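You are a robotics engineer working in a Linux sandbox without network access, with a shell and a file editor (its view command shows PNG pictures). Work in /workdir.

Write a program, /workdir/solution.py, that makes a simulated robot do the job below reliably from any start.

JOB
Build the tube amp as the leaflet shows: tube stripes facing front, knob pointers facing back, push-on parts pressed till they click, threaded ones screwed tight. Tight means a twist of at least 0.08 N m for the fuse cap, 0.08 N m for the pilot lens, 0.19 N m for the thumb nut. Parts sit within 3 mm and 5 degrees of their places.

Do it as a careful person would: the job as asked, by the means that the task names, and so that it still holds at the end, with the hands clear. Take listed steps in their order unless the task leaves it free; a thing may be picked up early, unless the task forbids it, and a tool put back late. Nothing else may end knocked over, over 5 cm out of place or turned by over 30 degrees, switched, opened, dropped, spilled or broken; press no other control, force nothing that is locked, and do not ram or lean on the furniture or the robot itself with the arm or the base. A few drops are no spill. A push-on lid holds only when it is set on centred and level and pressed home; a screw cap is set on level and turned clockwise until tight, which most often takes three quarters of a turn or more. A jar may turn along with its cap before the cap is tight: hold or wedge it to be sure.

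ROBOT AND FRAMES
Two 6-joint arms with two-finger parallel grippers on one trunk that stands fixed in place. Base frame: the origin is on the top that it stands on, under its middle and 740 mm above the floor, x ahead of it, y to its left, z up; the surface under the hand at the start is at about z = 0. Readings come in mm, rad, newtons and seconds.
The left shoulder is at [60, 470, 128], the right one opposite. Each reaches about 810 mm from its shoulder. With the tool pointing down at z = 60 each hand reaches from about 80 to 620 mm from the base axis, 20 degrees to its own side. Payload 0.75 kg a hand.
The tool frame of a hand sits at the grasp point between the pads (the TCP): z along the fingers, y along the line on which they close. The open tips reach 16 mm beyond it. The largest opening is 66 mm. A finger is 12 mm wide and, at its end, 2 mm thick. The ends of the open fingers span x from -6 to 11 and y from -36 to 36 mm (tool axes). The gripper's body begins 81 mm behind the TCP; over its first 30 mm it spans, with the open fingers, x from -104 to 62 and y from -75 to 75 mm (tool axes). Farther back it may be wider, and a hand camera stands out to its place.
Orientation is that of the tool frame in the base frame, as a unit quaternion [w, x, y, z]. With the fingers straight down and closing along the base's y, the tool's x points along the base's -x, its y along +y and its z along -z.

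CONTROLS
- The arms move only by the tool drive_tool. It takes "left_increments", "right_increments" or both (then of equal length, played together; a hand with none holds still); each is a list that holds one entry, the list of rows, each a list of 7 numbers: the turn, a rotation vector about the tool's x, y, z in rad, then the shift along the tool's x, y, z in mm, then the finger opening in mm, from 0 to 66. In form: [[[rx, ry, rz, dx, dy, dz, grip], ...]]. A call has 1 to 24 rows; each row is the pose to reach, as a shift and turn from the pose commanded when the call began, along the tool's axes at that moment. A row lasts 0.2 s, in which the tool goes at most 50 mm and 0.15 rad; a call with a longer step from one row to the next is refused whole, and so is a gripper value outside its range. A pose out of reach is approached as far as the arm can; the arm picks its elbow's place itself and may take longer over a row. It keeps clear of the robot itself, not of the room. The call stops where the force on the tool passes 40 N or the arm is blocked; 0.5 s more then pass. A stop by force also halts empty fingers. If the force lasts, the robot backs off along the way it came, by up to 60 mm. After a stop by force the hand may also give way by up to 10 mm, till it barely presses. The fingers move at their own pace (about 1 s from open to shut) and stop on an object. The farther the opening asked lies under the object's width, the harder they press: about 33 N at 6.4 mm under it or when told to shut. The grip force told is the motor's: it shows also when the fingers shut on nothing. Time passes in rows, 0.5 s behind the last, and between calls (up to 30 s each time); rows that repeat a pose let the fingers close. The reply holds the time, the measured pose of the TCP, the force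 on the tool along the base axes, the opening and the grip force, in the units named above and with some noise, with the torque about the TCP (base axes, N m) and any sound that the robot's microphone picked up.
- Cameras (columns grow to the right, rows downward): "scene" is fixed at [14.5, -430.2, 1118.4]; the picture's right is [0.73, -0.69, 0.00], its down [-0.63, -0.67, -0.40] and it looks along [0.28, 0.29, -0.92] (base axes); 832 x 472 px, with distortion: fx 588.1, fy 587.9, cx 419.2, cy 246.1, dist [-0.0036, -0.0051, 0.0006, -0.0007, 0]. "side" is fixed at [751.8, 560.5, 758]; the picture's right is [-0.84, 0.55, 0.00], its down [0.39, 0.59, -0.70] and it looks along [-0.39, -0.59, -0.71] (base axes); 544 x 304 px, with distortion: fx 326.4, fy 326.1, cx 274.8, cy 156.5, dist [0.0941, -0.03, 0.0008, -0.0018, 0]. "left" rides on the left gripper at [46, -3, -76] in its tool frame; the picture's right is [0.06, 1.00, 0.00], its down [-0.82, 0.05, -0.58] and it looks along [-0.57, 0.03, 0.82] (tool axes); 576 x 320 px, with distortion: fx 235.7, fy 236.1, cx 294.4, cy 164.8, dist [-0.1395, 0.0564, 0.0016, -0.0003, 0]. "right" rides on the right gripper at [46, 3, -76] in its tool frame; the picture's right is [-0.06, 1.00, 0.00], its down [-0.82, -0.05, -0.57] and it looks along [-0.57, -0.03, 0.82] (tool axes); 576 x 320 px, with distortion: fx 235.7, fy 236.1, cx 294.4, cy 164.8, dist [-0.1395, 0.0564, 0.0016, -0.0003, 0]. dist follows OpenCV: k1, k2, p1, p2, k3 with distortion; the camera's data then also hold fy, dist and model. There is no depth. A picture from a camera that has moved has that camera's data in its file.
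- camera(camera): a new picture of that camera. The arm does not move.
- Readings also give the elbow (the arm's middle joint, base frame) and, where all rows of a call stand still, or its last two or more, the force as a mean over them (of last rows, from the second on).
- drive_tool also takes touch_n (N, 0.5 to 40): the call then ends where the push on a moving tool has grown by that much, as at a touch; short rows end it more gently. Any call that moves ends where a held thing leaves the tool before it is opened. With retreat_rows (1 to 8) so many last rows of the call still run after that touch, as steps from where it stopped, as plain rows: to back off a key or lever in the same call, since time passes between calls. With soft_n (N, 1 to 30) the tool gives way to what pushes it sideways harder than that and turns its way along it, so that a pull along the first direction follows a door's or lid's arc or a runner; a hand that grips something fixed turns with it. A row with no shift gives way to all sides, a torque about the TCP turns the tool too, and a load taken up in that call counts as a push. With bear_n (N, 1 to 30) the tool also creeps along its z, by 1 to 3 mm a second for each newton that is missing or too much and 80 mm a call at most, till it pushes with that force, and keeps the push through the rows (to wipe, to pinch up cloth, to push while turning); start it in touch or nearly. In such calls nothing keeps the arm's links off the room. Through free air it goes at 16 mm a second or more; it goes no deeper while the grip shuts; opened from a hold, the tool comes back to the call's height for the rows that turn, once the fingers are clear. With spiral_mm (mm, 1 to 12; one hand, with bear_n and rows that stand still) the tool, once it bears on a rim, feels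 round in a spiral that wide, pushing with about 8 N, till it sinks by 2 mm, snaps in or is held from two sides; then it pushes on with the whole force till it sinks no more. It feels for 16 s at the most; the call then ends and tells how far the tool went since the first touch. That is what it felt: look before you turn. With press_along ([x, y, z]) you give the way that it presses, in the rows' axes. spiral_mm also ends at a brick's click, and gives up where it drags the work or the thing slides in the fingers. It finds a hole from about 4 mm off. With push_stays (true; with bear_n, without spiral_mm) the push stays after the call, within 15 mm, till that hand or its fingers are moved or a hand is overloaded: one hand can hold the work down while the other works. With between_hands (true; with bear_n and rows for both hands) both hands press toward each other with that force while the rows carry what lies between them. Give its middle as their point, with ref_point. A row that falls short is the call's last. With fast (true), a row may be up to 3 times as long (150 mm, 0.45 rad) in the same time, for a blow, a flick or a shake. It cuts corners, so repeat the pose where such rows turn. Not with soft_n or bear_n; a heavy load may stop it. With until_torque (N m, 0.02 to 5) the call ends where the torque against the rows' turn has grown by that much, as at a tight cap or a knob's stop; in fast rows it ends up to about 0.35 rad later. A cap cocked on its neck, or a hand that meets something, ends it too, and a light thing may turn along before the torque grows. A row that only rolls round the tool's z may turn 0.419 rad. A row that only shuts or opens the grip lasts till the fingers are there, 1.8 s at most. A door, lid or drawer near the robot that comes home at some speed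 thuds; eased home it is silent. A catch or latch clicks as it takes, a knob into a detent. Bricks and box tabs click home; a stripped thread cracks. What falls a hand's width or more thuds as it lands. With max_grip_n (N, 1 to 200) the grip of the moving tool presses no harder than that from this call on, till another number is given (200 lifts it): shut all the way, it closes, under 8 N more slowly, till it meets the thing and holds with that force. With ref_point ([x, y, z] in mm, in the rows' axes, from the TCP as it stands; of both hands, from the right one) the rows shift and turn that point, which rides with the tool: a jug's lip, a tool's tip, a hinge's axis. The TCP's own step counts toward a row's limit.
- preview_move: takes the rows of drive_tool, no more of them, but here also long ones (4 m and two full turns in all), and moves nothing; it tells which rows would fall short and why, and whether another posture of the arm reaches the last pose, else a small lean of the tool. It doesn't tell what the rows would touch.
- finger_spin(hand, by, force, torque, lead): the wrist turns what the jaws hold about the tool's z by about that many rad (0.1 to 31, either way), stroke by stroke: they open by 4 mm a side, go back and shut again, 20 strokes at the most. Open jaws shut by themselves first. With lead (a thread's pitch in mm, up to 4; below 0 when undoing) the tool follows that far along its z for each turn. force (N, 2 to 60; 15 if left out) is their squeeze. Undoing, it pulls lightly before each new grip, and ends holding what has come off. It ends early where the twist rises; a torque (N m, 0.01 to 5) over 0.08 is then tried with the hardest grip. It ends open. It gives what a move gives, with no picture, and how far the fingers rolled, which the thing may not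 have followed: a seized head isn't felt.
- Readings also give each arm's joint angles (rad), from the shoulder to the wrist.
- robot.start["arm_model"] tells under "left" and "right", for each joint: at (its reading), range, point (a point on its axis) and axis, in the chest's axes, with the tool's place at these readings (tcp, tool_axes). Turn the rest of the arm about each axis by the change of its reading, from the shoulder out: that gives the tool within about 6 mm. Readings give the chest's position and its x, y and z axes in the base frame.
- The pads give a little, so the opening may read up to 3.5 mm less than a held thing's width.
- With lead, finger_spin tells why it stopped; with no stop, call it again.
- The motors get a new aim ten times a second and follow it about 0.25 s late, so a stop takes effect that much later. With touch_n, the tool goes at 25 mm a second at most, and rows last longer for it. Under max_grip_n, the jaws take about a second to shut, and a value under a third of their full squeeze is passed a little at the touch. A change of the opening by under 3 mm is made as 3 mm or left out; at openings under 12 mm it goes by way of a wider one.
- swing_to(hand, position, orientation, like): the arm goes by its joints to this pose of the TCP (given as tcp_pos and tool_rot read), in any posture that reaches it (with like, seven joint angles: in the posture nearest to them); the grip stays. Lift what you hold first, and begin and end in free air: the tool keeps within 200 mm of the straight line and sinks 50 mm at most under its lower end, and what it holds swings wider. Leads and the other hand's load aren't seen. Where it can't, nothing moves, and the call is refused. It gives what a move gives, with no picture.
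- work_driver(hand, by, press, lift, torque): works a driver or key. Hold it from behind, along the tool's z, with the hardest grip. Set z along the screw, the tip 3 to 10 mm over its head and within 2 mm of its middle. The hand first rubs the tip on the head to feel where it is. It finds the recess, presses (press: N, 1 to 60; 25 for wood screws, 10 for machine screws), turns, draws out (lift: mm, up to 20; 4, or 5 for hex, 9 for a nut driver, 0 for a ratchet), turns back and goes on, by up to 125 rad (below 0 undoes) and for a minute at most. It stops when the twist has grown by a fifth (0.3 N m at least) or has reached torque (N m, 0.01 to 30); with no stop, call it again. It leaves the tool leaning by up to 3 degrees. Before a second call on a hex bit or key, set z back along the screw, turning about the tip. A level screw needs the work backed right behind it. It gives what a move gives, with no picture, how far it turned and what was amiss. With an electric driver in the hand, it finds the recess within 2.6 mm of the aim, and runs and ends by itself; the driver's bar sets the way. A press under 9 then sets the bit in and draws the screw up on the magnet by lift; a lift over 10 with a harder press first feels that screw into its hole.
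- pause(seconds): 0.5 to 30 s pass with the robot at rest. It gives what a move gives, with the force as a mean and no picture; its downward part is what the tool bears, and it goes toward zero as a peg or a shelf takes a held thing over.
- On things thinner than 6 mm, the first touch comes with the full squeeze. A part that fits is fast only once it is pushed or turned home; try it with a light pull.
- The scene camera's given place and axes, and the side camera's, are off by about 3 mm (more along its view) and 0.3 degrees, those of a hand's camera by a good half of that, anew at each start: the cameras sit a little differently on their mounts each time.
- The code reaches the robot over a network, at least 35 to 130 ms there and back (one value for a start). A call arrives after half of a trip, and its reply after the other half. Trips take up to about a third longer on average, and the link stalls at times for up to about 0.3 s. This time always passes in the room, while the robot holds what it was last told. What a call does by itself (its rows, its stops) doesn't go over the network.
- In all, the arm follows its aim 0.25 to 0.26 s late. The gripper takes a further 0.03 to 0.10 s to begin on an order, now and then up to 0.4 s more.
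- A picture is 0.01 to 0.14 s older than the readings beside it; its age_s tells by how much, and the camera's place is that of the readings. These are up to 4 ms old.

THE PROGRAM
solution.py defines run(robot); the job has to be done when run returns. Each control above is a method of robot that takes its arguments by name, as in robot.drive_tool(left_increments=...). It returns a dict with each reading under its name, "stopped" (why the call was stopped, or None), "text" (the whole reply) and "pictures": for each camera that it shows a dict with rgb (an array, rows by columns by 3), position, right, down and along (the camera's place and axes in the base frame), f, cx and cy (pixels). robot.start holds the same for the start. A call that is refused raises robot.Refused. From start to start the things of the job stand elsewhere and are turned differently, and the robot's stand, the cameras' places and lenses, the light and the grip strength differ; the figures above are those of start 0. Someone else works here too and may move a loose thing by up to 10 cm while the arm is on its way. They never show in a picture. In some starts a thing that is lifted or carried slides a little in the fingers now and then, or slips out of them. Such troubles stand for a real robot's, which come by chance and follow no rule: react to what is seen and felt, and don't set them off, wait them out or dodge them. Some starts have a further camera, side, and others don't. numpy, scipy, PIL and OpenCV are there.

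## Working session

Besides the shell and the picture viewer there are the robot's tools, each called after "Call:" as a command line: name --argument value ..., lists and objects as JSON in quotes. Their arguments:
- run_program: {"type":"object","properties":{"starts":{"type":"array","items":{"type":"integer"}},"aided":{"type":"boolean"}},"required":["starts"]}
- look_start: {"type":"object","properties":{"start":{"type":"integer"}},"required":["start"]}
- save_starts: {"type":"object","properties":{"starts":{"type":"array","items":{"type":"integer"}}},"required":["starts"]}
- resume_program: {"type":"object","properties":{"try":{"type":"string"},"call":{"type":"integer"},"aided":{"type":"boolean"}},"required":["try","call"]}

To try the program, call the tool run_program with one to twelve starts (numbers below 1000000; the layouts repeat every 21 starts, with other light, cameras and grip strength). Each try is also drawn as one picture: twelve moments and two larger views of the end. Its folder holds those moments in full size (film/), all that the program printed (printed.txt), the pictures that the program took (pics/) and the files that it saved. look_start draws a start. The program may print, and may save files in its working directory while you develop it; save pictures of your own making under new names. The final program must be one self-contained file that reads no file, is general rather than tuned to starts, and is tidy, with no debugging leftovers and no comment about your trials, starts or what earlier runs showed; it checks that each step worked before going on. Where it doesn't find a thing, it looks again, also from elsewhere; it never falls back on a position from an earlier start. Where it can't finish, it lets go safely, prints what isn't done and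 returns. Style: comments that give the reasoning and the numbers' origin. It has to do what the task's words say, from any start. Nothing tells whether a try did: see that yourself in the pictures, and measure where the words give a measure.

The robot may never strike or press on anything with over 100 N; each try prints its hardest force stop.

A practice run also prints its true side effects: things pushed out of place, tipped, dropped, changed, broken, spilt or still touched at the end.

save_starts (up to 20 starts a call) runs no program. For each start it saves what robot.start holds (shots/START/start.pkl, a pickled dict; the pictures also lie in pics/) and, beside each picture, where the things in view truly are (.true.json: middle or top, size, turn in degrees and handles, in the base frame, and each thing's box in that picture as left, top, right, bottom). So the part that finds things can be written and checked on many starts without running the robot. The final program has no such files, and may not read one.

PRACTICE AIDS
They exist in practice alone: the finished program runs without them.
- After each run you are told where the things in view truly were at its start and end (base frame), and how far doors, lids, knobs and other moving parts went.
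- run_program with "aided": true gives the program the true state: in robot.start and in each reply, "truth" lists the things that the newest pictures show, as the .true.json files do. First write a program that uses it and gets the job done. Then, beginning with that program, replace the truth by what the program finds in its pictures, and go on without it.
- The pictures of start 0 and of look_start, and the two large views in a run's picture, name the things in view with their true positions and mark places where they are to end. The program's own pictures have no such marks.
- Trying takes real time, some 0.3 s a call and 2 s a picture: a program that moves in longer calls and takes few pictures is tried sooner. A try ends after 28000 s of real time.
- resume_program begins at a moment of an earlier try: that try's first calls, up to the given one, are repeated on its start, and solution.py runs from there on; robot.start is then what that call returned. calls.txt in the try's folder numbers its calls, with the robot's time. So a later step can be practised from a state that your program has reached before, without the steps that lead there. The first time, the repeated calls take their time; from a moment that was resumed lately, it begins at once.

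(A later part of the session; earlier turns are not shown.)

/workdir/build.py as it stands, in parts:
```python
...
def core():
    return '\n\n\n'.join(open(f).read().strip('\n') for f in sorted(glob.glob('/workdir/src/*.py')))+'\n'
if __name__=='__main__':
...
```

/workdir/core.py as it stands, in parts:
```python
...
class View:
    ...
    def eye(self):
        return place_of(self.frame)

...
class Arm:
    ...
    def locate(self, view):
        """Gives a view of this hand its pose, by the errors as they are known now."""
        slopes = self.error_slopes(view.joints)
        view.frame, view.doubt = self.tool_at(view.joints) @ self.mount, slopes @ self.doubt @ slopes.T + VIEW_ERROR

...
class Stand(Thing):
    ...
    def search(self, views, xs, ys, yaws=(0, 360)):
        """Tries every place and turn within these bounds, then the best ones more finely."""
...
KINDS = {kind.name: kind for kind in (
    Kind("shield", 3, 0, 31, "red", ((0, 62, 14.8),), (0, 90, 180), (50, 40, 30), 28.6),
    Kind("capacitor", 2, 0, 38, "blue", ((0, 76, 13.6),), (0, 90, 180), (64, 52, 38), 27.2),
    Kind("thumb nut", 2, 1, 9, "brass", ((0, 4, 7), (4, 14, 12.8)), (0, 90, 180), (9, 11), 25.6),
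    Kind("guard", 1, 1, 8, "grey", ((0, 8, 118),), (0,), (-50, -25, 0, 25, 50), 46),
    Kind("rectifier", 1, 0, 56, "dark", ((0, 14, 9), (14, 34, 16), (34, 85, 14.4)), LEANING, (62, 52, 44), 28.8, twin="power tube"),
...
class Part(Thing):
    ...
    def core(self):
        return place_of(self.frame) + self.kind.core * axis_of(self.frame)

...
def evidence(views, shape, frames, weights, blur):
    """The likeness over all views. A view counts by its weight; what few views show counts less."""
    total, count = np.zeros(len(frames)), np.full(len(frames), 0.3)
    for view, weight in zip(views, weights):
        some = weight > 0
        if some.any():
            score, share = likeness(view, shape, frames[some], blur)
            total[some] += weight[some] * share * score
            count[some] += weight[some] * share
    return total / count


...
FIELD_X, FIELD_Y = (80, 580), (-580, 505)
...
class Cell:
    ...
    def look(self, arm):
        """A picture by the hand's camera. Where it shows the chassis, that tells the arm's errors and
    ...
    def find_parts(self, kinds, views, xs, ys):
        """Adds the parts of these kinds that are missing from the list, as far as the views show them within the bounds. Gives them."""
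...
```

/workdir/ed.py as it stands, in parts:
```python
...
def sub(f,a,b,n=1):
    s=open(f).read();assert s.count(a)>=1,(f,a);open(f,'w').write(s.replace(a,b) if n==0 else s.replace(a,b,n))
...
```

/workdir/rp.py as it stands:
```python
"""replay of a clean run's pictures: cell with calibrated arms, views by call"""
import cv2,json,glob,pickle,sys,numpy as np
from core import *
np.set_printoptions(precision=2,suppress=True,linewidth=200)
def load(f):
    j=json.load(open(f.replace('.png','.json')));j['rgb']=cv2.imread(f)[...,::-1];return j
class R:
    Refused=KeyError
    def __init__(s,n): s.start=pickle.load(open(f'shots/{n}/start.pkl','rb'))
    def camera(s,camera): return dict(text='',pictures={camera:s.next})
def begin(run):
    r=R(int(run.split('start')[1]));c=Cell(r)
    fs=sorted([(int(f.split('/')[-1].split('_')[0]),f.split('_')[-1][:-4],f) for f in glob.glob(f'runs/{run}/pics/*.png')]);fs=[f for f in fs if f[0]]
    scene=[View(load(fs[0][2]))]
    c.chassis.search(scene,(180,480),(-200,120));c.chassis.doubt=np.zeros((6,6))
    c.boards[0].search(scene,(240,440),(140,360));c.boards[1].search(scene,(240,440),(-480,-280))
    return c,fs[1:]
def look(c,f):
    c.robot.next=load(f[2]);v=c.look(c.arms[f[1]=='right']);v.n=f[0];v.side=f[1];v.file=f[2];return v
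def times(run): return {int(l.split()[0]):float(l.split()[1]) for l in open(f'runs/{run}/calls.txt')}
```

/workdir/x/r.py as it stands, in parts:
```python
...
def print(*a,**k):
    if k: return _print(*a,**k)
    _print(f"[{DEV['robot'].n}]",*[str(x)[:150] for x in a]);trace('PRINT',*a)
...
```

View /tmp/a.png

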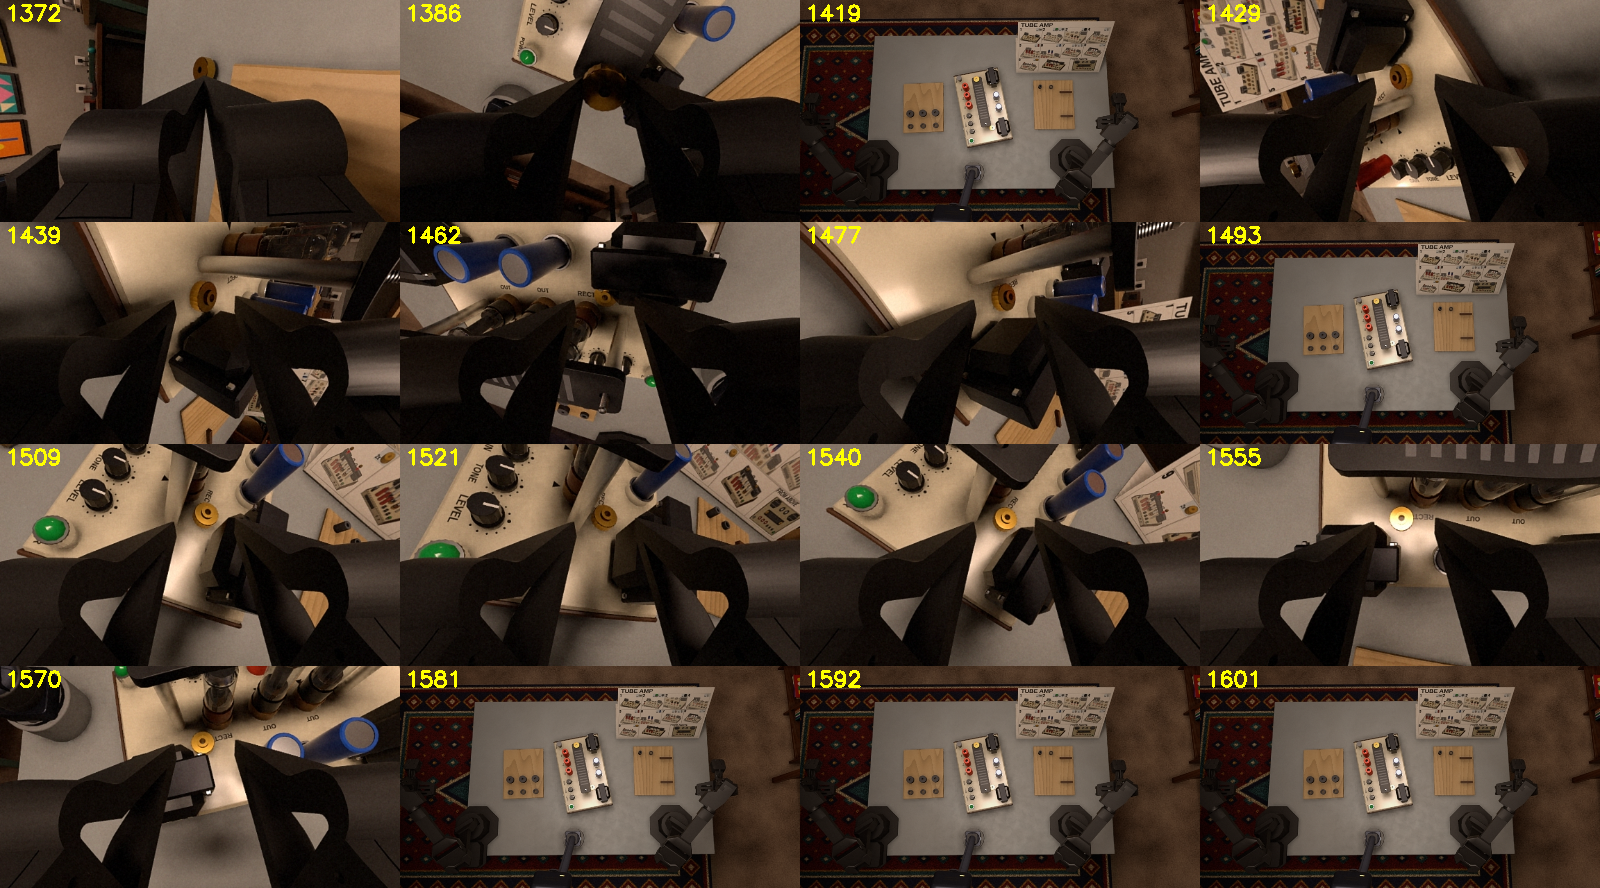

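Call:
save_starts --starts '[261,263]'

```text
shots/261: start.pkl, pics/000_scene.true.json, pics/000_right.true.json, pics/000_left.true.json, pics/000_side.true.json
shots/263: start.pkl, pics/000_scene.true.json, pics/000_right.true.json, pics/000_left.true.json, pics/000_side.true.json
```

```bash
cd /workdir; ls -l --time-style=full-iso runs/055_start26{1,3,6}/film.png | cut -c30-; cp core.py /tmp/core_054.py; cat > /tmp/e.py <<'EOF'
import sys; sys.path.insert(0,'/workdir')
from ed import sub
sub('src/e_things.py','''        some = weight > 0
        if some.any():
            score, share''','''        seen = np.flatnonzero(weight > 0)
        for start in range(0, len(seen), 1000):  # in batches, which keeps the memory small
            some = seen[start:start + 1000]
            score, share''')
EOF
python3 /tmp/e.py && python3 build.py && cat > t148.py <<'EOF'
import sys,importlib.util,resource,time
spec=importlib.util.spec_from_file_location('core',sys.argv[1]);m=importlib.util.module_from_spec(spec);sys.modules['core']=m;spec.loader.exec_module(m)
from rp import *
mb=lambda:resource.getrusage(0).ru_maxrss//1024
c,fs=begin('053_start256');a=mb()
V=[look(c,f) for f in fs if f[0]<130 and f[1]!='scene']
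for v in V: c.arms[v.side=='right'].locate(v)
c.leaflet.search([v for v in V if v.eye[1]<-150],(460,580),(-480,-340),(-16,17));b=mb()
t=time.time();c.find_parts(KINDS.values(),V,FIELD_X,FIELD_Y)
print(sys.argv[1],'peak MB',a,b,mb(),'s',round(time.time()-t),'sum',round(sum(p.core.sum() for p in c.parts),3),len(c.parts))
EOF
python3 t148.py /tmp/core_054.py & python3 t148.py /workdir/core.py; wait
```

```text
298 1970-01-01 00:00:00.000000000 +0000 runs/055_start261/film.png
251 1970-01-01 00:00:00.000000000 +0000 runs/055_start263/film.png
140 1970-01-01 00:00:00.000000000 +0000 runs/055_start266/film.png
2469 lines
/workdir/core.py peak MB 141 240 441 s 94 sum 6823.952 19
/tmp/core_054.py peak MB 141 241 557 s 103 sum 6823.952 19
```

```bash
cd /workdir && python3 - <<'EOF'
import cv2,glob,numpy as np
ims=[]
for n in (1378,1386,1388,1405,1415,1422,1435,1437,1450):
    c=cv2.imread(f'runs/055_start261/pics/{n}_right.png')[:240,108:468];c=cv2.resize(c,(540,360),interpolation=cv2.INTER_CUBIC);c=(255*(c/255.)**.7).astype(np.uint8);cv2.putText(c,str(n),(5,20),0,.7,(0,255,255),2);ims.append(c)
cv2.imwrite('/tmp/a.png',np.vstack([np.hstack(ims[i:i+3]) for i in (0,3,6)]))
EOF
sed -n '1318,1355p' runs/055_start261/calls.txt | awk '{printf "%s:%s:%s ", $1,$2,substr($4,1,1)}'; echo; grep -n "class View" -A62 src/c_view.py; grep -n "def clearance" -A16 src/a_geometry.py; grep -n "def feel_for_hole" -A14 src/e_arm.py
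```

```text
1318:2854.6:c 1319:2856.3:d 1320:2856.4:c 1321:2858.0:d 1322:2859.2:d 1323:2860.4:d 1324:2861.7:d 1325:2862.9:d 1326:2874.3:d 1327:2875.7:d 1328:2880.4:d 1329:2885.0:d 1330:2887.4:d 1331:2888.3:d 1332:2889.7:d 1333:2891.2:d 1334:2896.0:d 1335:2900.7:d 1336:2902.3:d 1337:2902.4:c 1338:2904.0:d 1339:2905.4:d 1340:2906.5:d 1341:2911.8:d 1342:2917.6:d 1343:2918.4:d 1344:2919.4:d 1345:2920.9:d 1346:2925.6:d 1347:2925.7:c 1348:2930.9:d 1349:2933.6:d 1350:2933.8:c 1351:2940.4:d 1352:2942.3:d 1353:2942.4:c 1354:2947.4:d 1355:2947.6:c 
47:class View:
48-    """A picture with its lens and the camera's pose in the world."""
49-
50-    def __init__(self, picture):
51-        self.frame = camera_pose(picture)
52-        self.joints, self.tracked = None, False  # for a hand's camera: its arm's posture, and whether it made out the chassis
53-        rgb = np.asarray(picture["rgb"], np.float32)
54-        self.height, self.width = rgb.shape[:2]
55-        self.focal = np.array([picture["f"], picture.get("fy", picture["f"])], float)
56-        self.centre = np.array([picture["cx"], picture["cy"]], float)
57-        self.dist = np.array(picture.get("dist", np.zeros(5)), float)
58-        self.blocked = np.zeros(rgb.shape[:2], bool)
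59-        # In logarithms an edge is as strong in the shade as in the light; the 25 keeps the grain of black down.
60-        self.log, self.paints = cv2.GaussianBlur(np.log(rgb + 25), (0, 0), 0.7), paint_maps(rgb)
61-        self.doubt = spread(0.3, 3)  # of the camera's pose
62-        self.known_slopes = {}
63-
64-    @property
65-    def eye(self):
66-        return place_of(self.frame)
67-
68-    def pixels(self, local):
69-        """Pixels of points given in the camera's axes; far outside the picture if they can't be seen."""
70-        depth = np.maximum(local[..., 2], 1e-3)
71-        x, y = local[..., 0] / depth, local[..., 1] / depth
72-        k1, k2, p1, p2, k3 = self.dist
73-        r2 = np.minimum(x * x + y * y, 4.0)  # the lens polynomial holds only within the picture
74-        gain = 1 + r2 * (k1 + r2 * (k2 + r2 * k3))
75-        bent = np.stack([x * gain + 2 * p1 * x * y + p2 * (r2 + 2 * x * x),
76-                         y * gain + 2 * p2 * x * y + p1 * (r2 + 2 * y * y)], -1)
77-        return np.clip(bent * self.focal + self.centre, -5000, 5000)
78-
79-    def project(self, points, frame=None):
80-        frame = self.frame if frame is None else frame
81-        return self.pixels((points - frame[..., None, :3, 3]) @ frame[..., :3, :3])
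82-
83-    def lookup(self, image, uv):
84-        """The image's values at the nearest pixels."""
85-        return image[np.clip(np.rint(uv[..., 1]), 0, self.height - 1).astype(int),
86-                     np.clip(np.rint(uv[..., 0]), 0, self.width - 1).astype(int)]
87-
88-    def shows(self, uv):
89-        """Whether these pixels are in the picture and not covered by the hand's own fingers."""
90-        inside = (uv > 2).all(-1) & (uv[..., 0] < self.width - 3) & (uv[..., 1] < self.height - 3)
91-        return inside & ~self.lookup(self.blocked, uv)
92-
93-    def sees(self, points, solids=(), grow=0.0):
94-        seen = self.shows(self.project(points))
95-        for solid in solids:
96-            seen[seen] = ~solid.hides(points[seen], self.eye, grow)
97-        return seen
98-
99-    def block_fingers(self, tool_in_camera, opening):
100-        """Masks the fingers, with three pixels to spare for the camera's mounting error."""
101-        mask = np.zeros(self.blocked.shape, np.uint8)
102-        for side in (-1, 1):
103-            rings = np.array([[(x, side * (opening / 2 + y), z) for x in (x0, x1) for y in (inner, outer)]
104-                              for z, x0, x1, inner, outer in FINGER])
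105-            steps = np.linspace(rings[:-1], rings[1:], 5, axis=1).reshape(-1, 4, 3)
106-            for corners in np.concatenate([steps[:-1], steps[1:]], 1):
107-                local = apply(tool_in_camera, corners)
108-                if local[:, 2].min() > 5:
109-                    cv2.fillConvexPoly(mask, cv2.convexHull(np.rint(self.pixels(local)).astype(np.int32)), 1)
160:def clearance(solids, centres, radii):
161-    """The least gap between the solids and each set of spheres (centres: ... x n x 3)."""
162-    radii = np.broadcast_to(radii, centres.shape[-2])
163-    sets = centres.reshape(-1, len(radii), 3)
164-    gaps = np.full(len(sets), 25.0)  # larger gaps all count the same
165-    low, high = (sets - radii[:, None]).min(1), (sets + radii[:, None]).max(1)
166-    for solid in solids:
167-        reach = np.abs(solid.frame[:3, :3]) @ solid.half
168-        near = np.maximum(low - place_of(solid.frame) - reach, place_of(solid.frame) - reach - high).max(1) < np.maximum(gaps, 0)
169-        if near.any():
170-            gaps[near] = np.minimum(gaps[near], (solid.distance(sets[near]) - radii).min(1))
171-    return gaps.reshape(centres.shape[:-2])
172-
179:    def feel_for_hole(self, radius):
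180-        """Bears down lightly and feels round for the hole that a held part has missed."""
181-        self.drive(np.zeros((2, 6)), bear_n=8, spiral_mm=radius, press_along=(-self.tool[2, :3]).tolist())
182-        self.command, self.friction = self.joints, np.clip(SAG, -FRICTION, FRICTION)
183-
184-    def set_fingers(self, opening):
185-        self.opening = float(np.clip(opening, 0, FULL_OPENING))
186-        self.drive(np.zeros((1, 6)))
```

View /tmp/a.png

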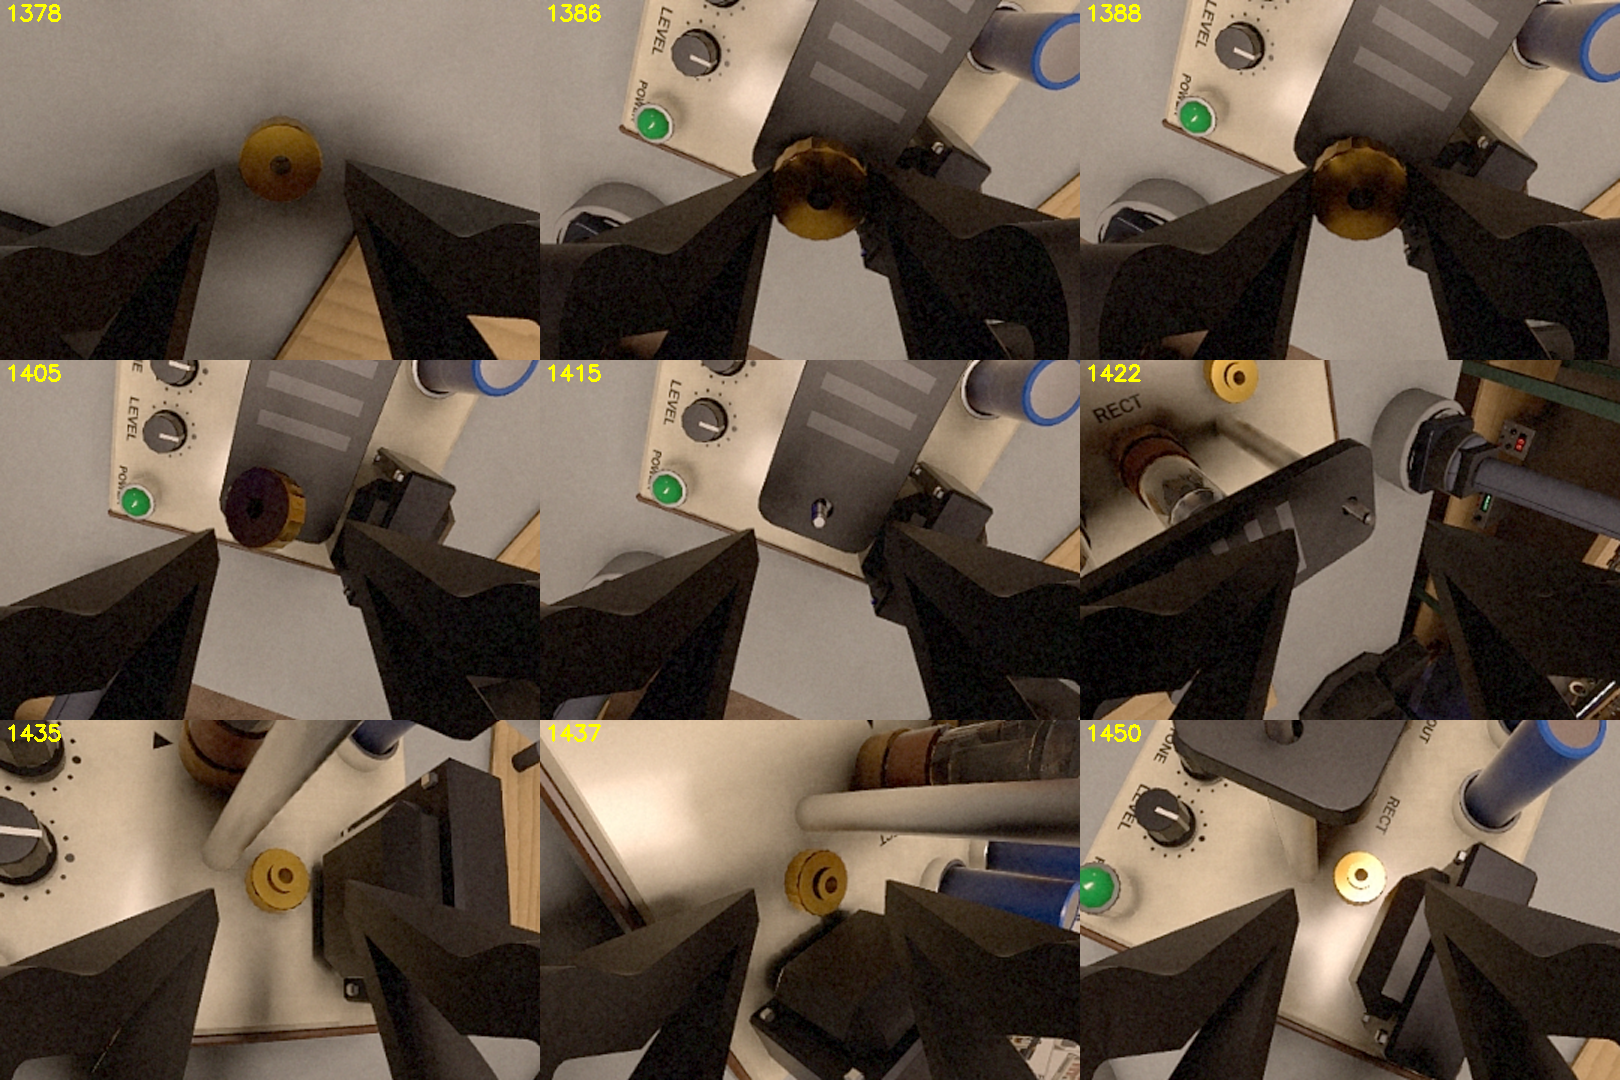

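```bash
cd /workdir && ls src && wc -l src/*.py && free -m && cat src/h_hands.py
```

```text
a_geometry.py
b_body.py
c_view.py
d_shapes.py
e_arm.py
e_things.py
f_cell.py
g_plan.py
h_hands.py
i_job.py
   172 src/a_geometry.py
    91 src/b_body.py
   257 src/c_view.py
   195 src/d_shapes.py
   186 src/e_arm.py
   348 src/e_things.py
   473 src/f_cell.py
   274 src/g_plan.py
   248 src/h_hands.py
   227 src/i_job.py
  2471 total
               total        used        free      shared  buff/cache   available
Mem:            3984         387        3445          13         410        3597
Swap:              0           0           0


# ------------------------------------------------------------------------------------------------
# Handling the parts
# ------------------------------------------------------------------------------------------------

# Twists in N m. A running thread takes under 0.05. Once the part meets its seat the twist grows by 0.8 a radian,
# and the fingers slip from about 0.3 on, which makes the hand wander and shove the chassis.
# The tight twist is a little over the most that the job asks for, the thumb nuts' 0.19.
SEATED_TWIST, TIGHT_TWIST = 0.11, 0.21
LEAD = 0.17  # mm that a thread advances per radian


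class Fitter:
    def __init__(self, robot):
        self.cell = Cell(robot)
        self.planner = Planner(self.cell)

    def move_to(self, arm, tool, **options):
        stopped = arm.glide(tool, **options)
        if stopped:
            raise Trouble(f"the {arm.side} arm was stopped: {stopped}")

    def sight(self, part, view, degrees, mm, frame=None):
        """Corrects the part's pose as this hand's camera sees it, within these bounds. One picture leaves much
        open, so wider bounds are taken only where they fit clearly better. Says whether the part shows."""
        before, fits = (part.frame, part.doubt), []
        # The guard looks much the same one stripe further on.
        for slid, wider, handicap in [(0, 1, 0), (0, 5, 0.15)] + [(-GUARD_PITCH, 1, 0.05), (GUARD_PITCH, 1, 0.05)] * (not part.kind.round):
            part.frame, part.doubt = before[0] @ shift(slid), before[1]
            part.loosen(wider * np.array(degrees), wider * np.array(mm), frame)
            share = part.refine(view, self.cell.things([part]), VIEW_ERROR)
            if share and share >= 0.5:
                fits.append((share - handicap, part.frame, part.doubt))
        part.frame, part.doubt = max(fits, key=lambda found: found[0])[1:] if fits else before
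        return bool(fits)

    def grip(self, part, move):
        """Goes over the part, looks at it once more, comes straight down and shuts the fingers on it."""
        cell, arm, kind = self.cell, move.arm, part.kind
        cell.park(cell.other(arm))
        arm.opening, tool = kind.opening, part.frame @ move.grasp
        cell.travel(arm, arm.joints_for(shift(z=rise_for(kind, part.frame, tool)) @ tool))
        if not self.sight(part, cell.look(arm), 1, (1.5, 1.5, 0.5)):
            raise Trouble(f"the {kind.name} does not show under the hand")
        part.straighten()
        tool = part.frame @ move.grasp
        self.move_to(arm, shift(z=HOVER / 2 + rise_for(kind, part.frame, tool) - HOVER) @ tool)
        self.move_to(arm, tool, step=8, rest=1)
        arm.settle(tool, across=1.5, upright=1.5)
        before = arm.tool
        arm.set_fingers(0)
        if not -4.5 < arm.width - kind.width < 4:  # the pads give by up to 3.5 mm
            self.open_and_rise(arm, part)
            raise Trouble(f"the fingers missed the {kind.name}")
        # The fingers centre the part between them and turn it square to their faces.
        hold = inv((before + arm.tool) / 2) @ part.frame
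        hold = aligned(pose(place_of(hold), rotation(rotation_vector(hold[:3, :3]))), axis_of(hold) * [1, 0, 1])
        middle = apply(hold, [place_of(move.grasp @ shift(PAD, 0, 8)) * [not kind.round, 0, 1]])[0]
        arm.part, part.hold = part, shift(y=-middle[1]) @ hold
        part.frame, part.doubt = arm.tool @ part.hold, np.zeros((6, 6))
        part.loosen((0.3, 1, 0.3), (0.5, 0.3, 0.5), arm.tool @ shift(PAD, 0, 8))
        part.loosen((0, 0, 0.4), 0, part.frame)

    def open_and_rise(self, arm, part):
        if arm.part:
            part.move(arm.tool @ part.hold)
        if part.seat:  # it can't be below home: a hard press has made the fingers slide down it
            part.move(shift(z=max(place_of(part.seat.frame - part.frame)[2], 0)) @ part.frame)
        arm.set_fingers(max(part.kind.opening, arm.width + 8))
        arm.part = part.hold = None
        self.move_to(arm, shift(z=max(rise_for(part.kind, part.frame, arm.tool), 0)) @ arm.tool, step=10, rest=1)

    def check_hold(self, arm, stand):
        """Looks at the held part and at what is under it. The part may have slid or swung, but only along the pads."""
        part = arm.part
        if arm.width < part.kind.width - 8:
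            raise Trouble(f"the {part.kind.name} has slipped out of the fingers")
        view = self.cell.look(arm)
        if isinstance(part.shape, Marked):  # a round part also rolls as it slides
            part.loosen((0, 0, 2.5), 0, part.frame)
        self.sight(part, view, (0.2, 0.7, 0.2), (0.4, 0.2, 0.4), arm.tool @ shift(PAD, 0, 8))
        part.hold = inv(arm.tool) @ part.frame
        if stand in self.cell.boards:
            self.cell.follow_board(stand, view, VIEW_ERROR)

    def pick(self, part, move):
        """Takes the part and lifts it out of what it stands in."""
        self.grip(part, move)
        stood_in = [seat for seat in self.cell.sockets(part.kind) if seat.holds(part.frame)]
        part.seat, part.origin = None, stood_in[0] if stood_in else Seat(part.kind, None, part.frame)
        self.move_to(move.arm, shift(z=max(part.origin.depth, 6) + HOVER) @ move.arm.tool, step=6)

    def lift_clear(self, arm):
        """Lifts the held part straight out of whatever it may be in."""
        part, heights = arm.part, np.arange(0, 80, 4)
        centres = apply(shift(z=heights) @ part.frame, part.kind.spheres[:, :3])
        height = heights[np.minimum(clearance([TABLE] + self.cell.things([part]), centres, part.kind.spheres[:, 3]), HOVER / 2).argmax()]
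        if height:
            self.move_to(arm, shift(z=height) @ arm.tool, step=6)

    def push(self, part, arm, tool, push):
        """Slides a part with the shut finger tips."""
        self.cell.park(self.cell.other(arm))
        arm.opening = 0.0
        self.cell.travel(arm, arm.joints_for(shift(z=60) @ tool))
        self.move_to(arm, tool, step=8, rest=1)
        arm.settle(tool, across=2, upright=2)
        self.move_to(arm, pose(push) @ tool, step=3, rest=1)
        part.move(pose(push - PUSH_GAP * unit(push)) @ part.frame)
        self.move_to(arm, pose(push - 5 * unit(push)) @ tool, step=3)
        self.move_to(arm, shift(z=60) @ arm.tool, rest=1)
        arm.set_fingers(part.kind.opening)  # shut, they would hide the part from the camera

    def set_in(self, part, move):
        """Carries the part over its seat, aims by the camera and lowers it in."""
        cell, arm, seat = self.cell, move.arm, move.seat

        def tool(height, aside=(0, 0)):
            """The tool's pose for the part to be this high above home, and so far to the side."""
            return shift(*aside, height) @ seat.frame @ move.spin @ inv(part.hold)

        def offset():
            return place_of(arm.tool @ part.hold - seat.frame)

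        def levered():
            return cell.ear.clicks < 0 and seat in cell.seats

        def creep(rim, level, aside=(0, 0)):
            """Comes down in short steps, each aimed anew, for a long one ends up to 3 mm aside if the rim holds the part
            back. Ends below the level, or where the part lags by more than a sticking joint would make it."""
            lag = 0
            for _ in range(12):
                before = offset()[2]
                step = np.clip((before - rim) / 2.5, 2, 6)
                self.move_to(arm, tool(before - step, aside), step=2, rest=1)
                lag = max(lag + offset()[2] - (before - step), 0) * (offset()[2] < rim + 2.5)
                if offset()[2] < level or lag > 2.5 or arm.bearing > SOLID:
                    return

        def rub(rim, level, radius):
            """Slides the part lightly over the rim, each time to where the hole now most likely is.
            Under the 8 N of the robot's own spiral a shield tilts, and so levers its tube out."""
            places = grid((-3, 3), (-3, 3), 0.2).reshape(-1, 3)[:, :2]
            chances = np.exp(-(norm(places, axis=1) / radius) ** 2)
            tried, top, lead = offset()[:2], offset()[2], np.zeros(2)
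            self.move_to(arm, shift(z=4) @ arm.tool, step=3)
            for count in range(24):
                chances *= 1 - 0.8 * np.exp(-(norm(places - tried, axis=1) / 0.7) ** 2)  # the socket catches within 0.7 mm
                place = places[chances.argmax()]
                if not count:
                    self.move_to(arm, tool(top + 2.5, place), step=3, rest=1)
                arm.follow([arm.joints_for(tool(top - 0.7, place + lead))], rest=1, force=3, point=place_of(part.hold), pace=3)
                tried = offset()[:2]
                lead = np.clip(lead + 0.5 * (place - tried), -1.5, 1.5)  # makes up for what the sticking joints fall short
                if offset()[2] < top - 1.3:
                    creep(rim, level, tried)
                    if offset()[2] < level:  # the hole has shown where the part truly is
                        part.hold = inv(arm.tool) @ shift(*-tried) @ arm.tool @ part.hold
                        return
                    top = min(top, offset()[2])
                    self.move_to(arm, shift(z=4) @ arm.tool, step=3)
                if levered():
                    return

        def sink(rim, level, radius):
            """Seeks the hole if the part is above the level, unless the hand has strayed so far that aiming
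            anew is better. Says whether it got below."""
            if offset()[2] > level and norm(offset()[:2]) < radius + 0.8:
                if seat.sleeve:
                    rub(rim, level, radius)
                else:
                    arm.feel_for_hole(radius)
            return offset()[2] < level and norm(offset()[:2]) < 5  # farther off, it has only slipped down beside the hole

        def lower(radius):
            """Goes past each rim and on to the bottom. Says whether the part got there."""
            for rim in seat.rims:
                self.move_to(arm, tool(rim + 8), step=3, rest=1)
                self.check_hold(arm, seat.stand)
                inside = max(rim - 3.5, seat.play + 1.5)  # the chamfers let it sink by up to 2.6 mm beside the hole
                creep(rim, inside)
                if not sink(rim, inside, radius):
                    return False
            if offset()[2] > seat.play + 1:
                self.move_to(arm, tool(seat.play), step=3, rest=1)
            arm.follow([arm.joints_for(tool(min(offset()[2], seat.play) - 1))], rest=2, force=6, point=place_of(part.hold), pace=5)
            return sink(rim, min(inside, seat.play + 3), radius + 1)

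        cell.travel(arm, arm.joints_for(tool(seat.depth + HOVER)))
        self.check_hold(arm, seat.stand)
        if not seat.depth:
            # If the part has swung in the fingers the hand may come down first. The part then falls the last few mm.
            if not arm.glide(tool(4), step=6) and arm.bearing < SOLID:
                arm.glide(tool(-1.5), step=2, rest=1)
            return
        for radius in (1.5, 2, 3, 3):  # the aim is mostly good to a millimetre, and a narrow search drags least
            if levered():
                raise Trouble(f"the {part.kind.name} has levered another part out")
            if lower(radius) and not levered():
                return
            arm.relax()
            self.move_to(arm, shift(z=seat.depth + HOVER - offset()[2]) @ arm.tool, step=4, rest=1)
            # The rim may have pushed it up between the fingers, or swung it.
            part.move(arm.tool @ part.hold)
            part.loosen((0, 0, 1), (0, 0, 2), part.frame)
            part.loosen((0.3, 3, 0.3), (1, 0.3, 1), arm.tool @ shift(PAD, 0, 8))
            self.check_hold(arm, seat.stand)
        raise Trouble(f"the {part.kind.name} does not go into its place")

    def press(self, arm, tool, point):
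        """Pushes straight down, harder and harder, till something is heard to snap or to pop."""
        ear, joints = self.cell.ear, arm.joints_for(tool)
        clicks = ear.clicks
        for force in (16, 23, 30, 38, 48):
            arm.follow([joints], rest=3, force=force, point=point, pace=5 if force < 32 else 40)
            if ear.clicks != clicks or place_of(arm.tool - tool)[2] < -5:
                break
        arm.relax()

    def press_on_top(self, part):
        """Presses with the finger tips, which bear more than a grip on a smooth part does. Gives the arm."""
        opening = part.kind.width - 12  # the tips then straddle a dome and the hole in a shield
        arm, tool, point = self.planner.plan_press(part, opening)
        self.cell.park(self.cell.other(arm))
        arm.opening = opening
        self.cell.travel(arm, arm.joints_for(shift(z=2 * HOVER) @ tool))
        self.move_to(arm, shift(z=6) @ tool, step=6, rest=1)
        arm.settle(shift(z=6) @ tool, point)
        self.move_to(arm, tool, step=2)
        self.press(arm, tool, point)
        self.move_to(arm, shift(z=HOVER) @ arm.tool, step=6)
        arm.set_fingers(part.kind.opening)
        return arm

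    def stroke(self, arm, part, angle, twist, step=0.12):
        """Turns the held part clockwise about its seat's axis, as far as the arm can. Says whether the twist stopped it."""
        axis = pose(place_of(part.seat.frame))
        angles = np.linspace(0, angle, int(abs(angle) / step) + 2)[1:]
        path = arm.joints_for(axis @ shift(z=-LEAD * angles) @ turn(Z, -angles) @ inv(axis) @ arm.tool)
        smooth = np.abs(np.diff(np.vstack([arm.joints, path]), axis=0)).max(1) < 0.5  # no joint jumps from one end of its range to the other
        path = path[np.cumprod(smooth & (joint_slack(path) > -0.06)) > 0]
        stopped = len(path) and arm.follow(path, rest=2, force=4, point=place_of(part.hold), until_torque=twist)
        if stopped and "torque" not in stopped:
            raise Trouble(f"the {arm.side} arm was stopped: {stopped}")
        if not stopped:
            arm.relax()
        return bool(stopped)
```

```bash
cd /workdir && cat src/i_job.py
```

```text
# ------------------------------------------------------------------------------------------------
# The job
# ------------------------------------------------------------------------------------------------

TRIES = 12  # for each step


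class Job(Fitter):
    def __init__(self, robot):
        super().__init__(robot)
        self.seats = self.cell.seats

    def loose_part(self, seat):
        """The part that stands loose in the seat, or else the one of its kind that is easiest to take."""
        loose = [part for part in self.cell.parts if part.kind is seat.kind and part.seat in (None, seat)]
        if not loose:
            raise Trouble(f"no {seat.kind.name} is to be seen")
        return min(loose, key=lambda part: (not seat.holds(part.frame), self.planner.ease(part, part.frame)))

    def confirm(self, part):
        if not self.cell.inspect(part):
            raise Trouble(f"a {part.kind.name} is not where it seemed to be")

    def plan_with_care(self, part, seat):
        """Plans a move, and anew as long as the hand would come near other parts that haven't been looked at closely."""
        hand = hand_spheres(part.kind.opening)
        while True:
            move = self.planner.plan(part, seat)
            centres = apply(part.frame @ move.grasp, hand[:, :3])
            near = [other for other in self.cell.parts
                    if not other.checked and not other.seat and clearance(other.solids(), centres, hand[:, 3]) < 15]
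            if not near:
                return move
            for other in near:
                self.confirm(other)

    def put_down(self, part, move):
        self.open_and_rise(move.arm, part)
        part.loosen(4, 3)

    def make_room(self, part):
        """Pushes a part that lies too close to other things to be taken, or first takes away what bars the way."""
        push = self.planner.plan_push(part)
        other = push.cost > HOPELESS and self.planner.blocker(part)
        if other:
            self.confirm(other)
            move = self.planner.plan_away(other, part.core)
            self.pick(other, move)
            self.set_in(other, move)
            self.put_down(other, move)
        elif push.arm:
            self.push(part, push.arm, push.tool, push.shift)
        else:
            raise Trouble(f"the fingers find no room at the {part.kind.name}")

    def bring(self, seat):
        """Brings a part to the seat, by way of other places if need be, and holds it there. Gives the last move."""
        part = self.loose_part(seat)
        for _ in range(6):
            self.confirm(part)
            if self.planner.ease(part, part.frame) > HOPELESS:
                self.make_room(part)
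                continue
            move = self.plan_with_care(part, seat)
            self.pick(part, move)
            self.set_in(part, move)
            if move.seat is seat:
                seat.part, part.seat = part, seat
                return move
            self.put_down(part, move)
        raise Trouble(f"the {part.kind.name} does not come to its place")

    def check_seated(self, seat, arm):
        """Looks at the part that the hand has just let go of. Gives how high it is above home, or None if it doesn't show."""
        part = seat.part
        self.cell.slid()
        view, offset = self.cell.look(arm), inv(seat.frame) @ part.frame
        part.frame = seat.frame @ shift(z=np.clip(offset[2, 3], 0, seat.play)) @ turn(Z, yaw_of(offset))
        part.doubt = np.zeros((6, 6))
        if not self.sight(part, view, (0.5, 0.5, 3), (0.4, 0.4, 1.5), part.frame):
            return None
        return place_of(part.frame - seat.frame)[2]

    def push_on(self, seat):
        move, ear = self.bring(seat), self.cell.ear
        arm, part = move.arm, seat.part
        # The guard only lies on its posts; all else clicks, some parts already while they are set in.
        if seat.play and not ear.clicks:
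            self.press(arm, seat.frame @ move.spin @ inv(part.hold), place_of(part.hold))
        if ear.clicks < 0:
            part.seat = None
            raise Trouble(f"the {part.kind.name} has levered another part out")
        self.open_and_rise(arm, part)
        height = self.check_seated(seat, arm)
        if seat.play and not ear.clicks and height is not None:
            height = self.check_seated(seat, self.press_on_top(part))
        if ear.clicks < 1 and (seat.play or height is None or height > 2.5):
            raise Trouble(f"the {part.kind.name} has not gone home")
        # Nothing sets a part straight in its socket, nor does it turn once it has clicked: it must come out again.
        if part.kind.marked and abs(self.cell.read_mark(part) or 0) > rad(3.2):  # of the 5 allowed; the reading may be off by 1.8
            raise Trouble(f"the {part.kind.name} faces the wrong way")

    def screw_in(self, seat):
        if not seat.filled:
            move = self.bring(seat)
            self.stroke(move.arm, seat.part, move.stroke, TIGHT_TWIST)  # till the thread has caught, the part would lean when let go
            self.open_and_rise(move.arm, seat.part)
        part = seat.part
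        for _ in range(45):  # a nut takes 38 rad, and far from the arm a stroke is short
            offset = inv(seat.frame) @ part.frame
            part.frame = seat.frame @ shift(z=np.clip(offset[2, 3], 0, seat.play)) @ turn(Z, yaw_of(offset))
            move = self.planner.plan_stroke(part)
            self.grip(part, move)
            seated = self.stroke(move.arm, part, move.stroke, SEATED_TWIST)
            # A stop takes the load off, so that a second, slow twist starts from nothing and proves the tightness.
            tight = seated and self.stroke(move.arm, part, 0.6, TIGHT_TWIST, 0.04)
            self.open_and_rise(move.arm, part)
            self.cell.slid()
            if tight:
                height = self.check_seated(seat, move.arm)
                if height is None or height < 2.5:
                    return
                # Tight while still high: the thread is crossed.
                self.grip(part, move)
                self.stroke(move.arm, part, -1.5, 1)
                self.open_and_rise(move.arm, part)
        raise Trouble(f"the {part.kind.name} does not get tight")

    def fill(self, seat):
        (self.screw_in if seat.threaded else self.push_on)(seat)
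        seat.part.frame, seat.fast = seat.frame, True

    def empty_hands(self):
        """Sets down what a hand holds, unless it stands in its seat or is gone."""
        for arm in self.cell.arms:
            part = arm.part
            if part:
                arm.relax()
                part.move(arm.tool @ part.hold)
            if part and arm.width < part.kind.width - 8:
                arm.part = part.hold = None
                self.cell.lose(part)
            elif part:
                if not part.seat:
                    self.lift_clear(arm)
                    self.set_in(part, self.planner.plan_aside(arm))
                self.open_and_rise(arm, part)

    def press_again(self, near):
        """A pop without a snap means that a push-on part near this seat is loose. Presses the nearest ones till one clicks."""
        ear, pushed = self.cell.ear, [seat for seat in self.seats[::-1] if seat.fast and seat.play and not seat.threaded]
        suspects = sorted(pushed, key=lambda seat: norm(place_of(seat.frame - near.frame)[:2]))[:3]
        for seat in 2 * suspects:
            if ear.clicks < 0:
                with suppress(Trouble):
                    self.press_on_top(seat.part)
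        if suspects and ear.clicks < 0:
            suspects[0].fast = False
        ear.clicks = max(ear.clicks, 0)

    def recover(self, seat):
        """After a trouble: frees the hands and makes sure of where things are."""
        cell = self.cell
        self.planner.snags += [arm.tool for arm in cell.arms]
        self.empty_hands()
        cell.follow_stands()
        for part in cell.parts:
            part.checked = False
        part = seat.part
        if seat.filled:
            part.seat = None
            if cell.inspect(part) and seat.threaded and seat.holds(part.frame) and axis_of(part.frame)[2] > np.cos(rad(8)):
                part.seat = seat  # its thread has caught
        # What stands loose in the seat may cover the part that has popped out. The next try takes it away.
        if not any(part.kind is seat.kind and not part.seat and seat.holds(part.frame) for part in cell.parts):
            self.press_again(seat)
        for kind in KINDS.values():
            if cell.missing(kind) and (kind is seat.kind or kind in cell.last_seen):
                cell.look_for(kind)

    def persist(self, step, remedy):
        """Tries a step, with the remedy before each further try. Says whether it worked."""
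        for attempt in range(TRIES):
            try:
                if attempt:
                    remedy()
                step()
                return True
            except (Trouble, self.cell.robot.Refused) as trouble:
                print(f"Trouble: {trouble}.")
        return False

    def build(self):
        if not self.persist(self.cell.get_to_know, self.empty_hands):
            raise Trouble("the things are not found")
        for seat in self.seats:
            self.cell.ear.clicks, self.planner.snags = 0, []
            # A part that is in its seat, though not proved fast, doesn't stand in the way of the next steps.
            if not self.persist(lambda: self.fill(seat), lambda: self.recover(seat)) and not seat.filled:
                raise Trouble(f"the {seat.kind.name} can't be fitted")
            self.empty_hands()
            self.press_again(seat)

    def withdraw(self):
        """Lets go and takes the arms away, as far as that can be done."""
        try:
            self.empty_hands()
        except (Trouble, self.cell.robot.Refused):
            for arm in self.cell.arms:
                if arm.part:
                    arm.glide(shift(z=-60) @ arm.tool, step=4, touch_n=8)
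                    self.open_and_rise(arm, arm.part)
        for arm in self.cell.arms:
            self.cell.park(arm)


def run(robot):
    job = Job(robot)
    for stage in (job.build, job.withdraw):
        try:
            stage()
        except (Trouble, robot.Refused) as trouble:
            print(f"Stopped: {trouble}.")
    left = [seat.kind.name for seat in job.seats if not seat.fast]
    print("Not done: " + ", ".join(left) if left else "The amp is built.")
```

Call:
save_starts --starts '[261]'

```text
shots/261: start.pkl, pics/000_scene.true.json, pics/000_right.true.json, pics/000_left.true.json, pics/000_side.true.json
```

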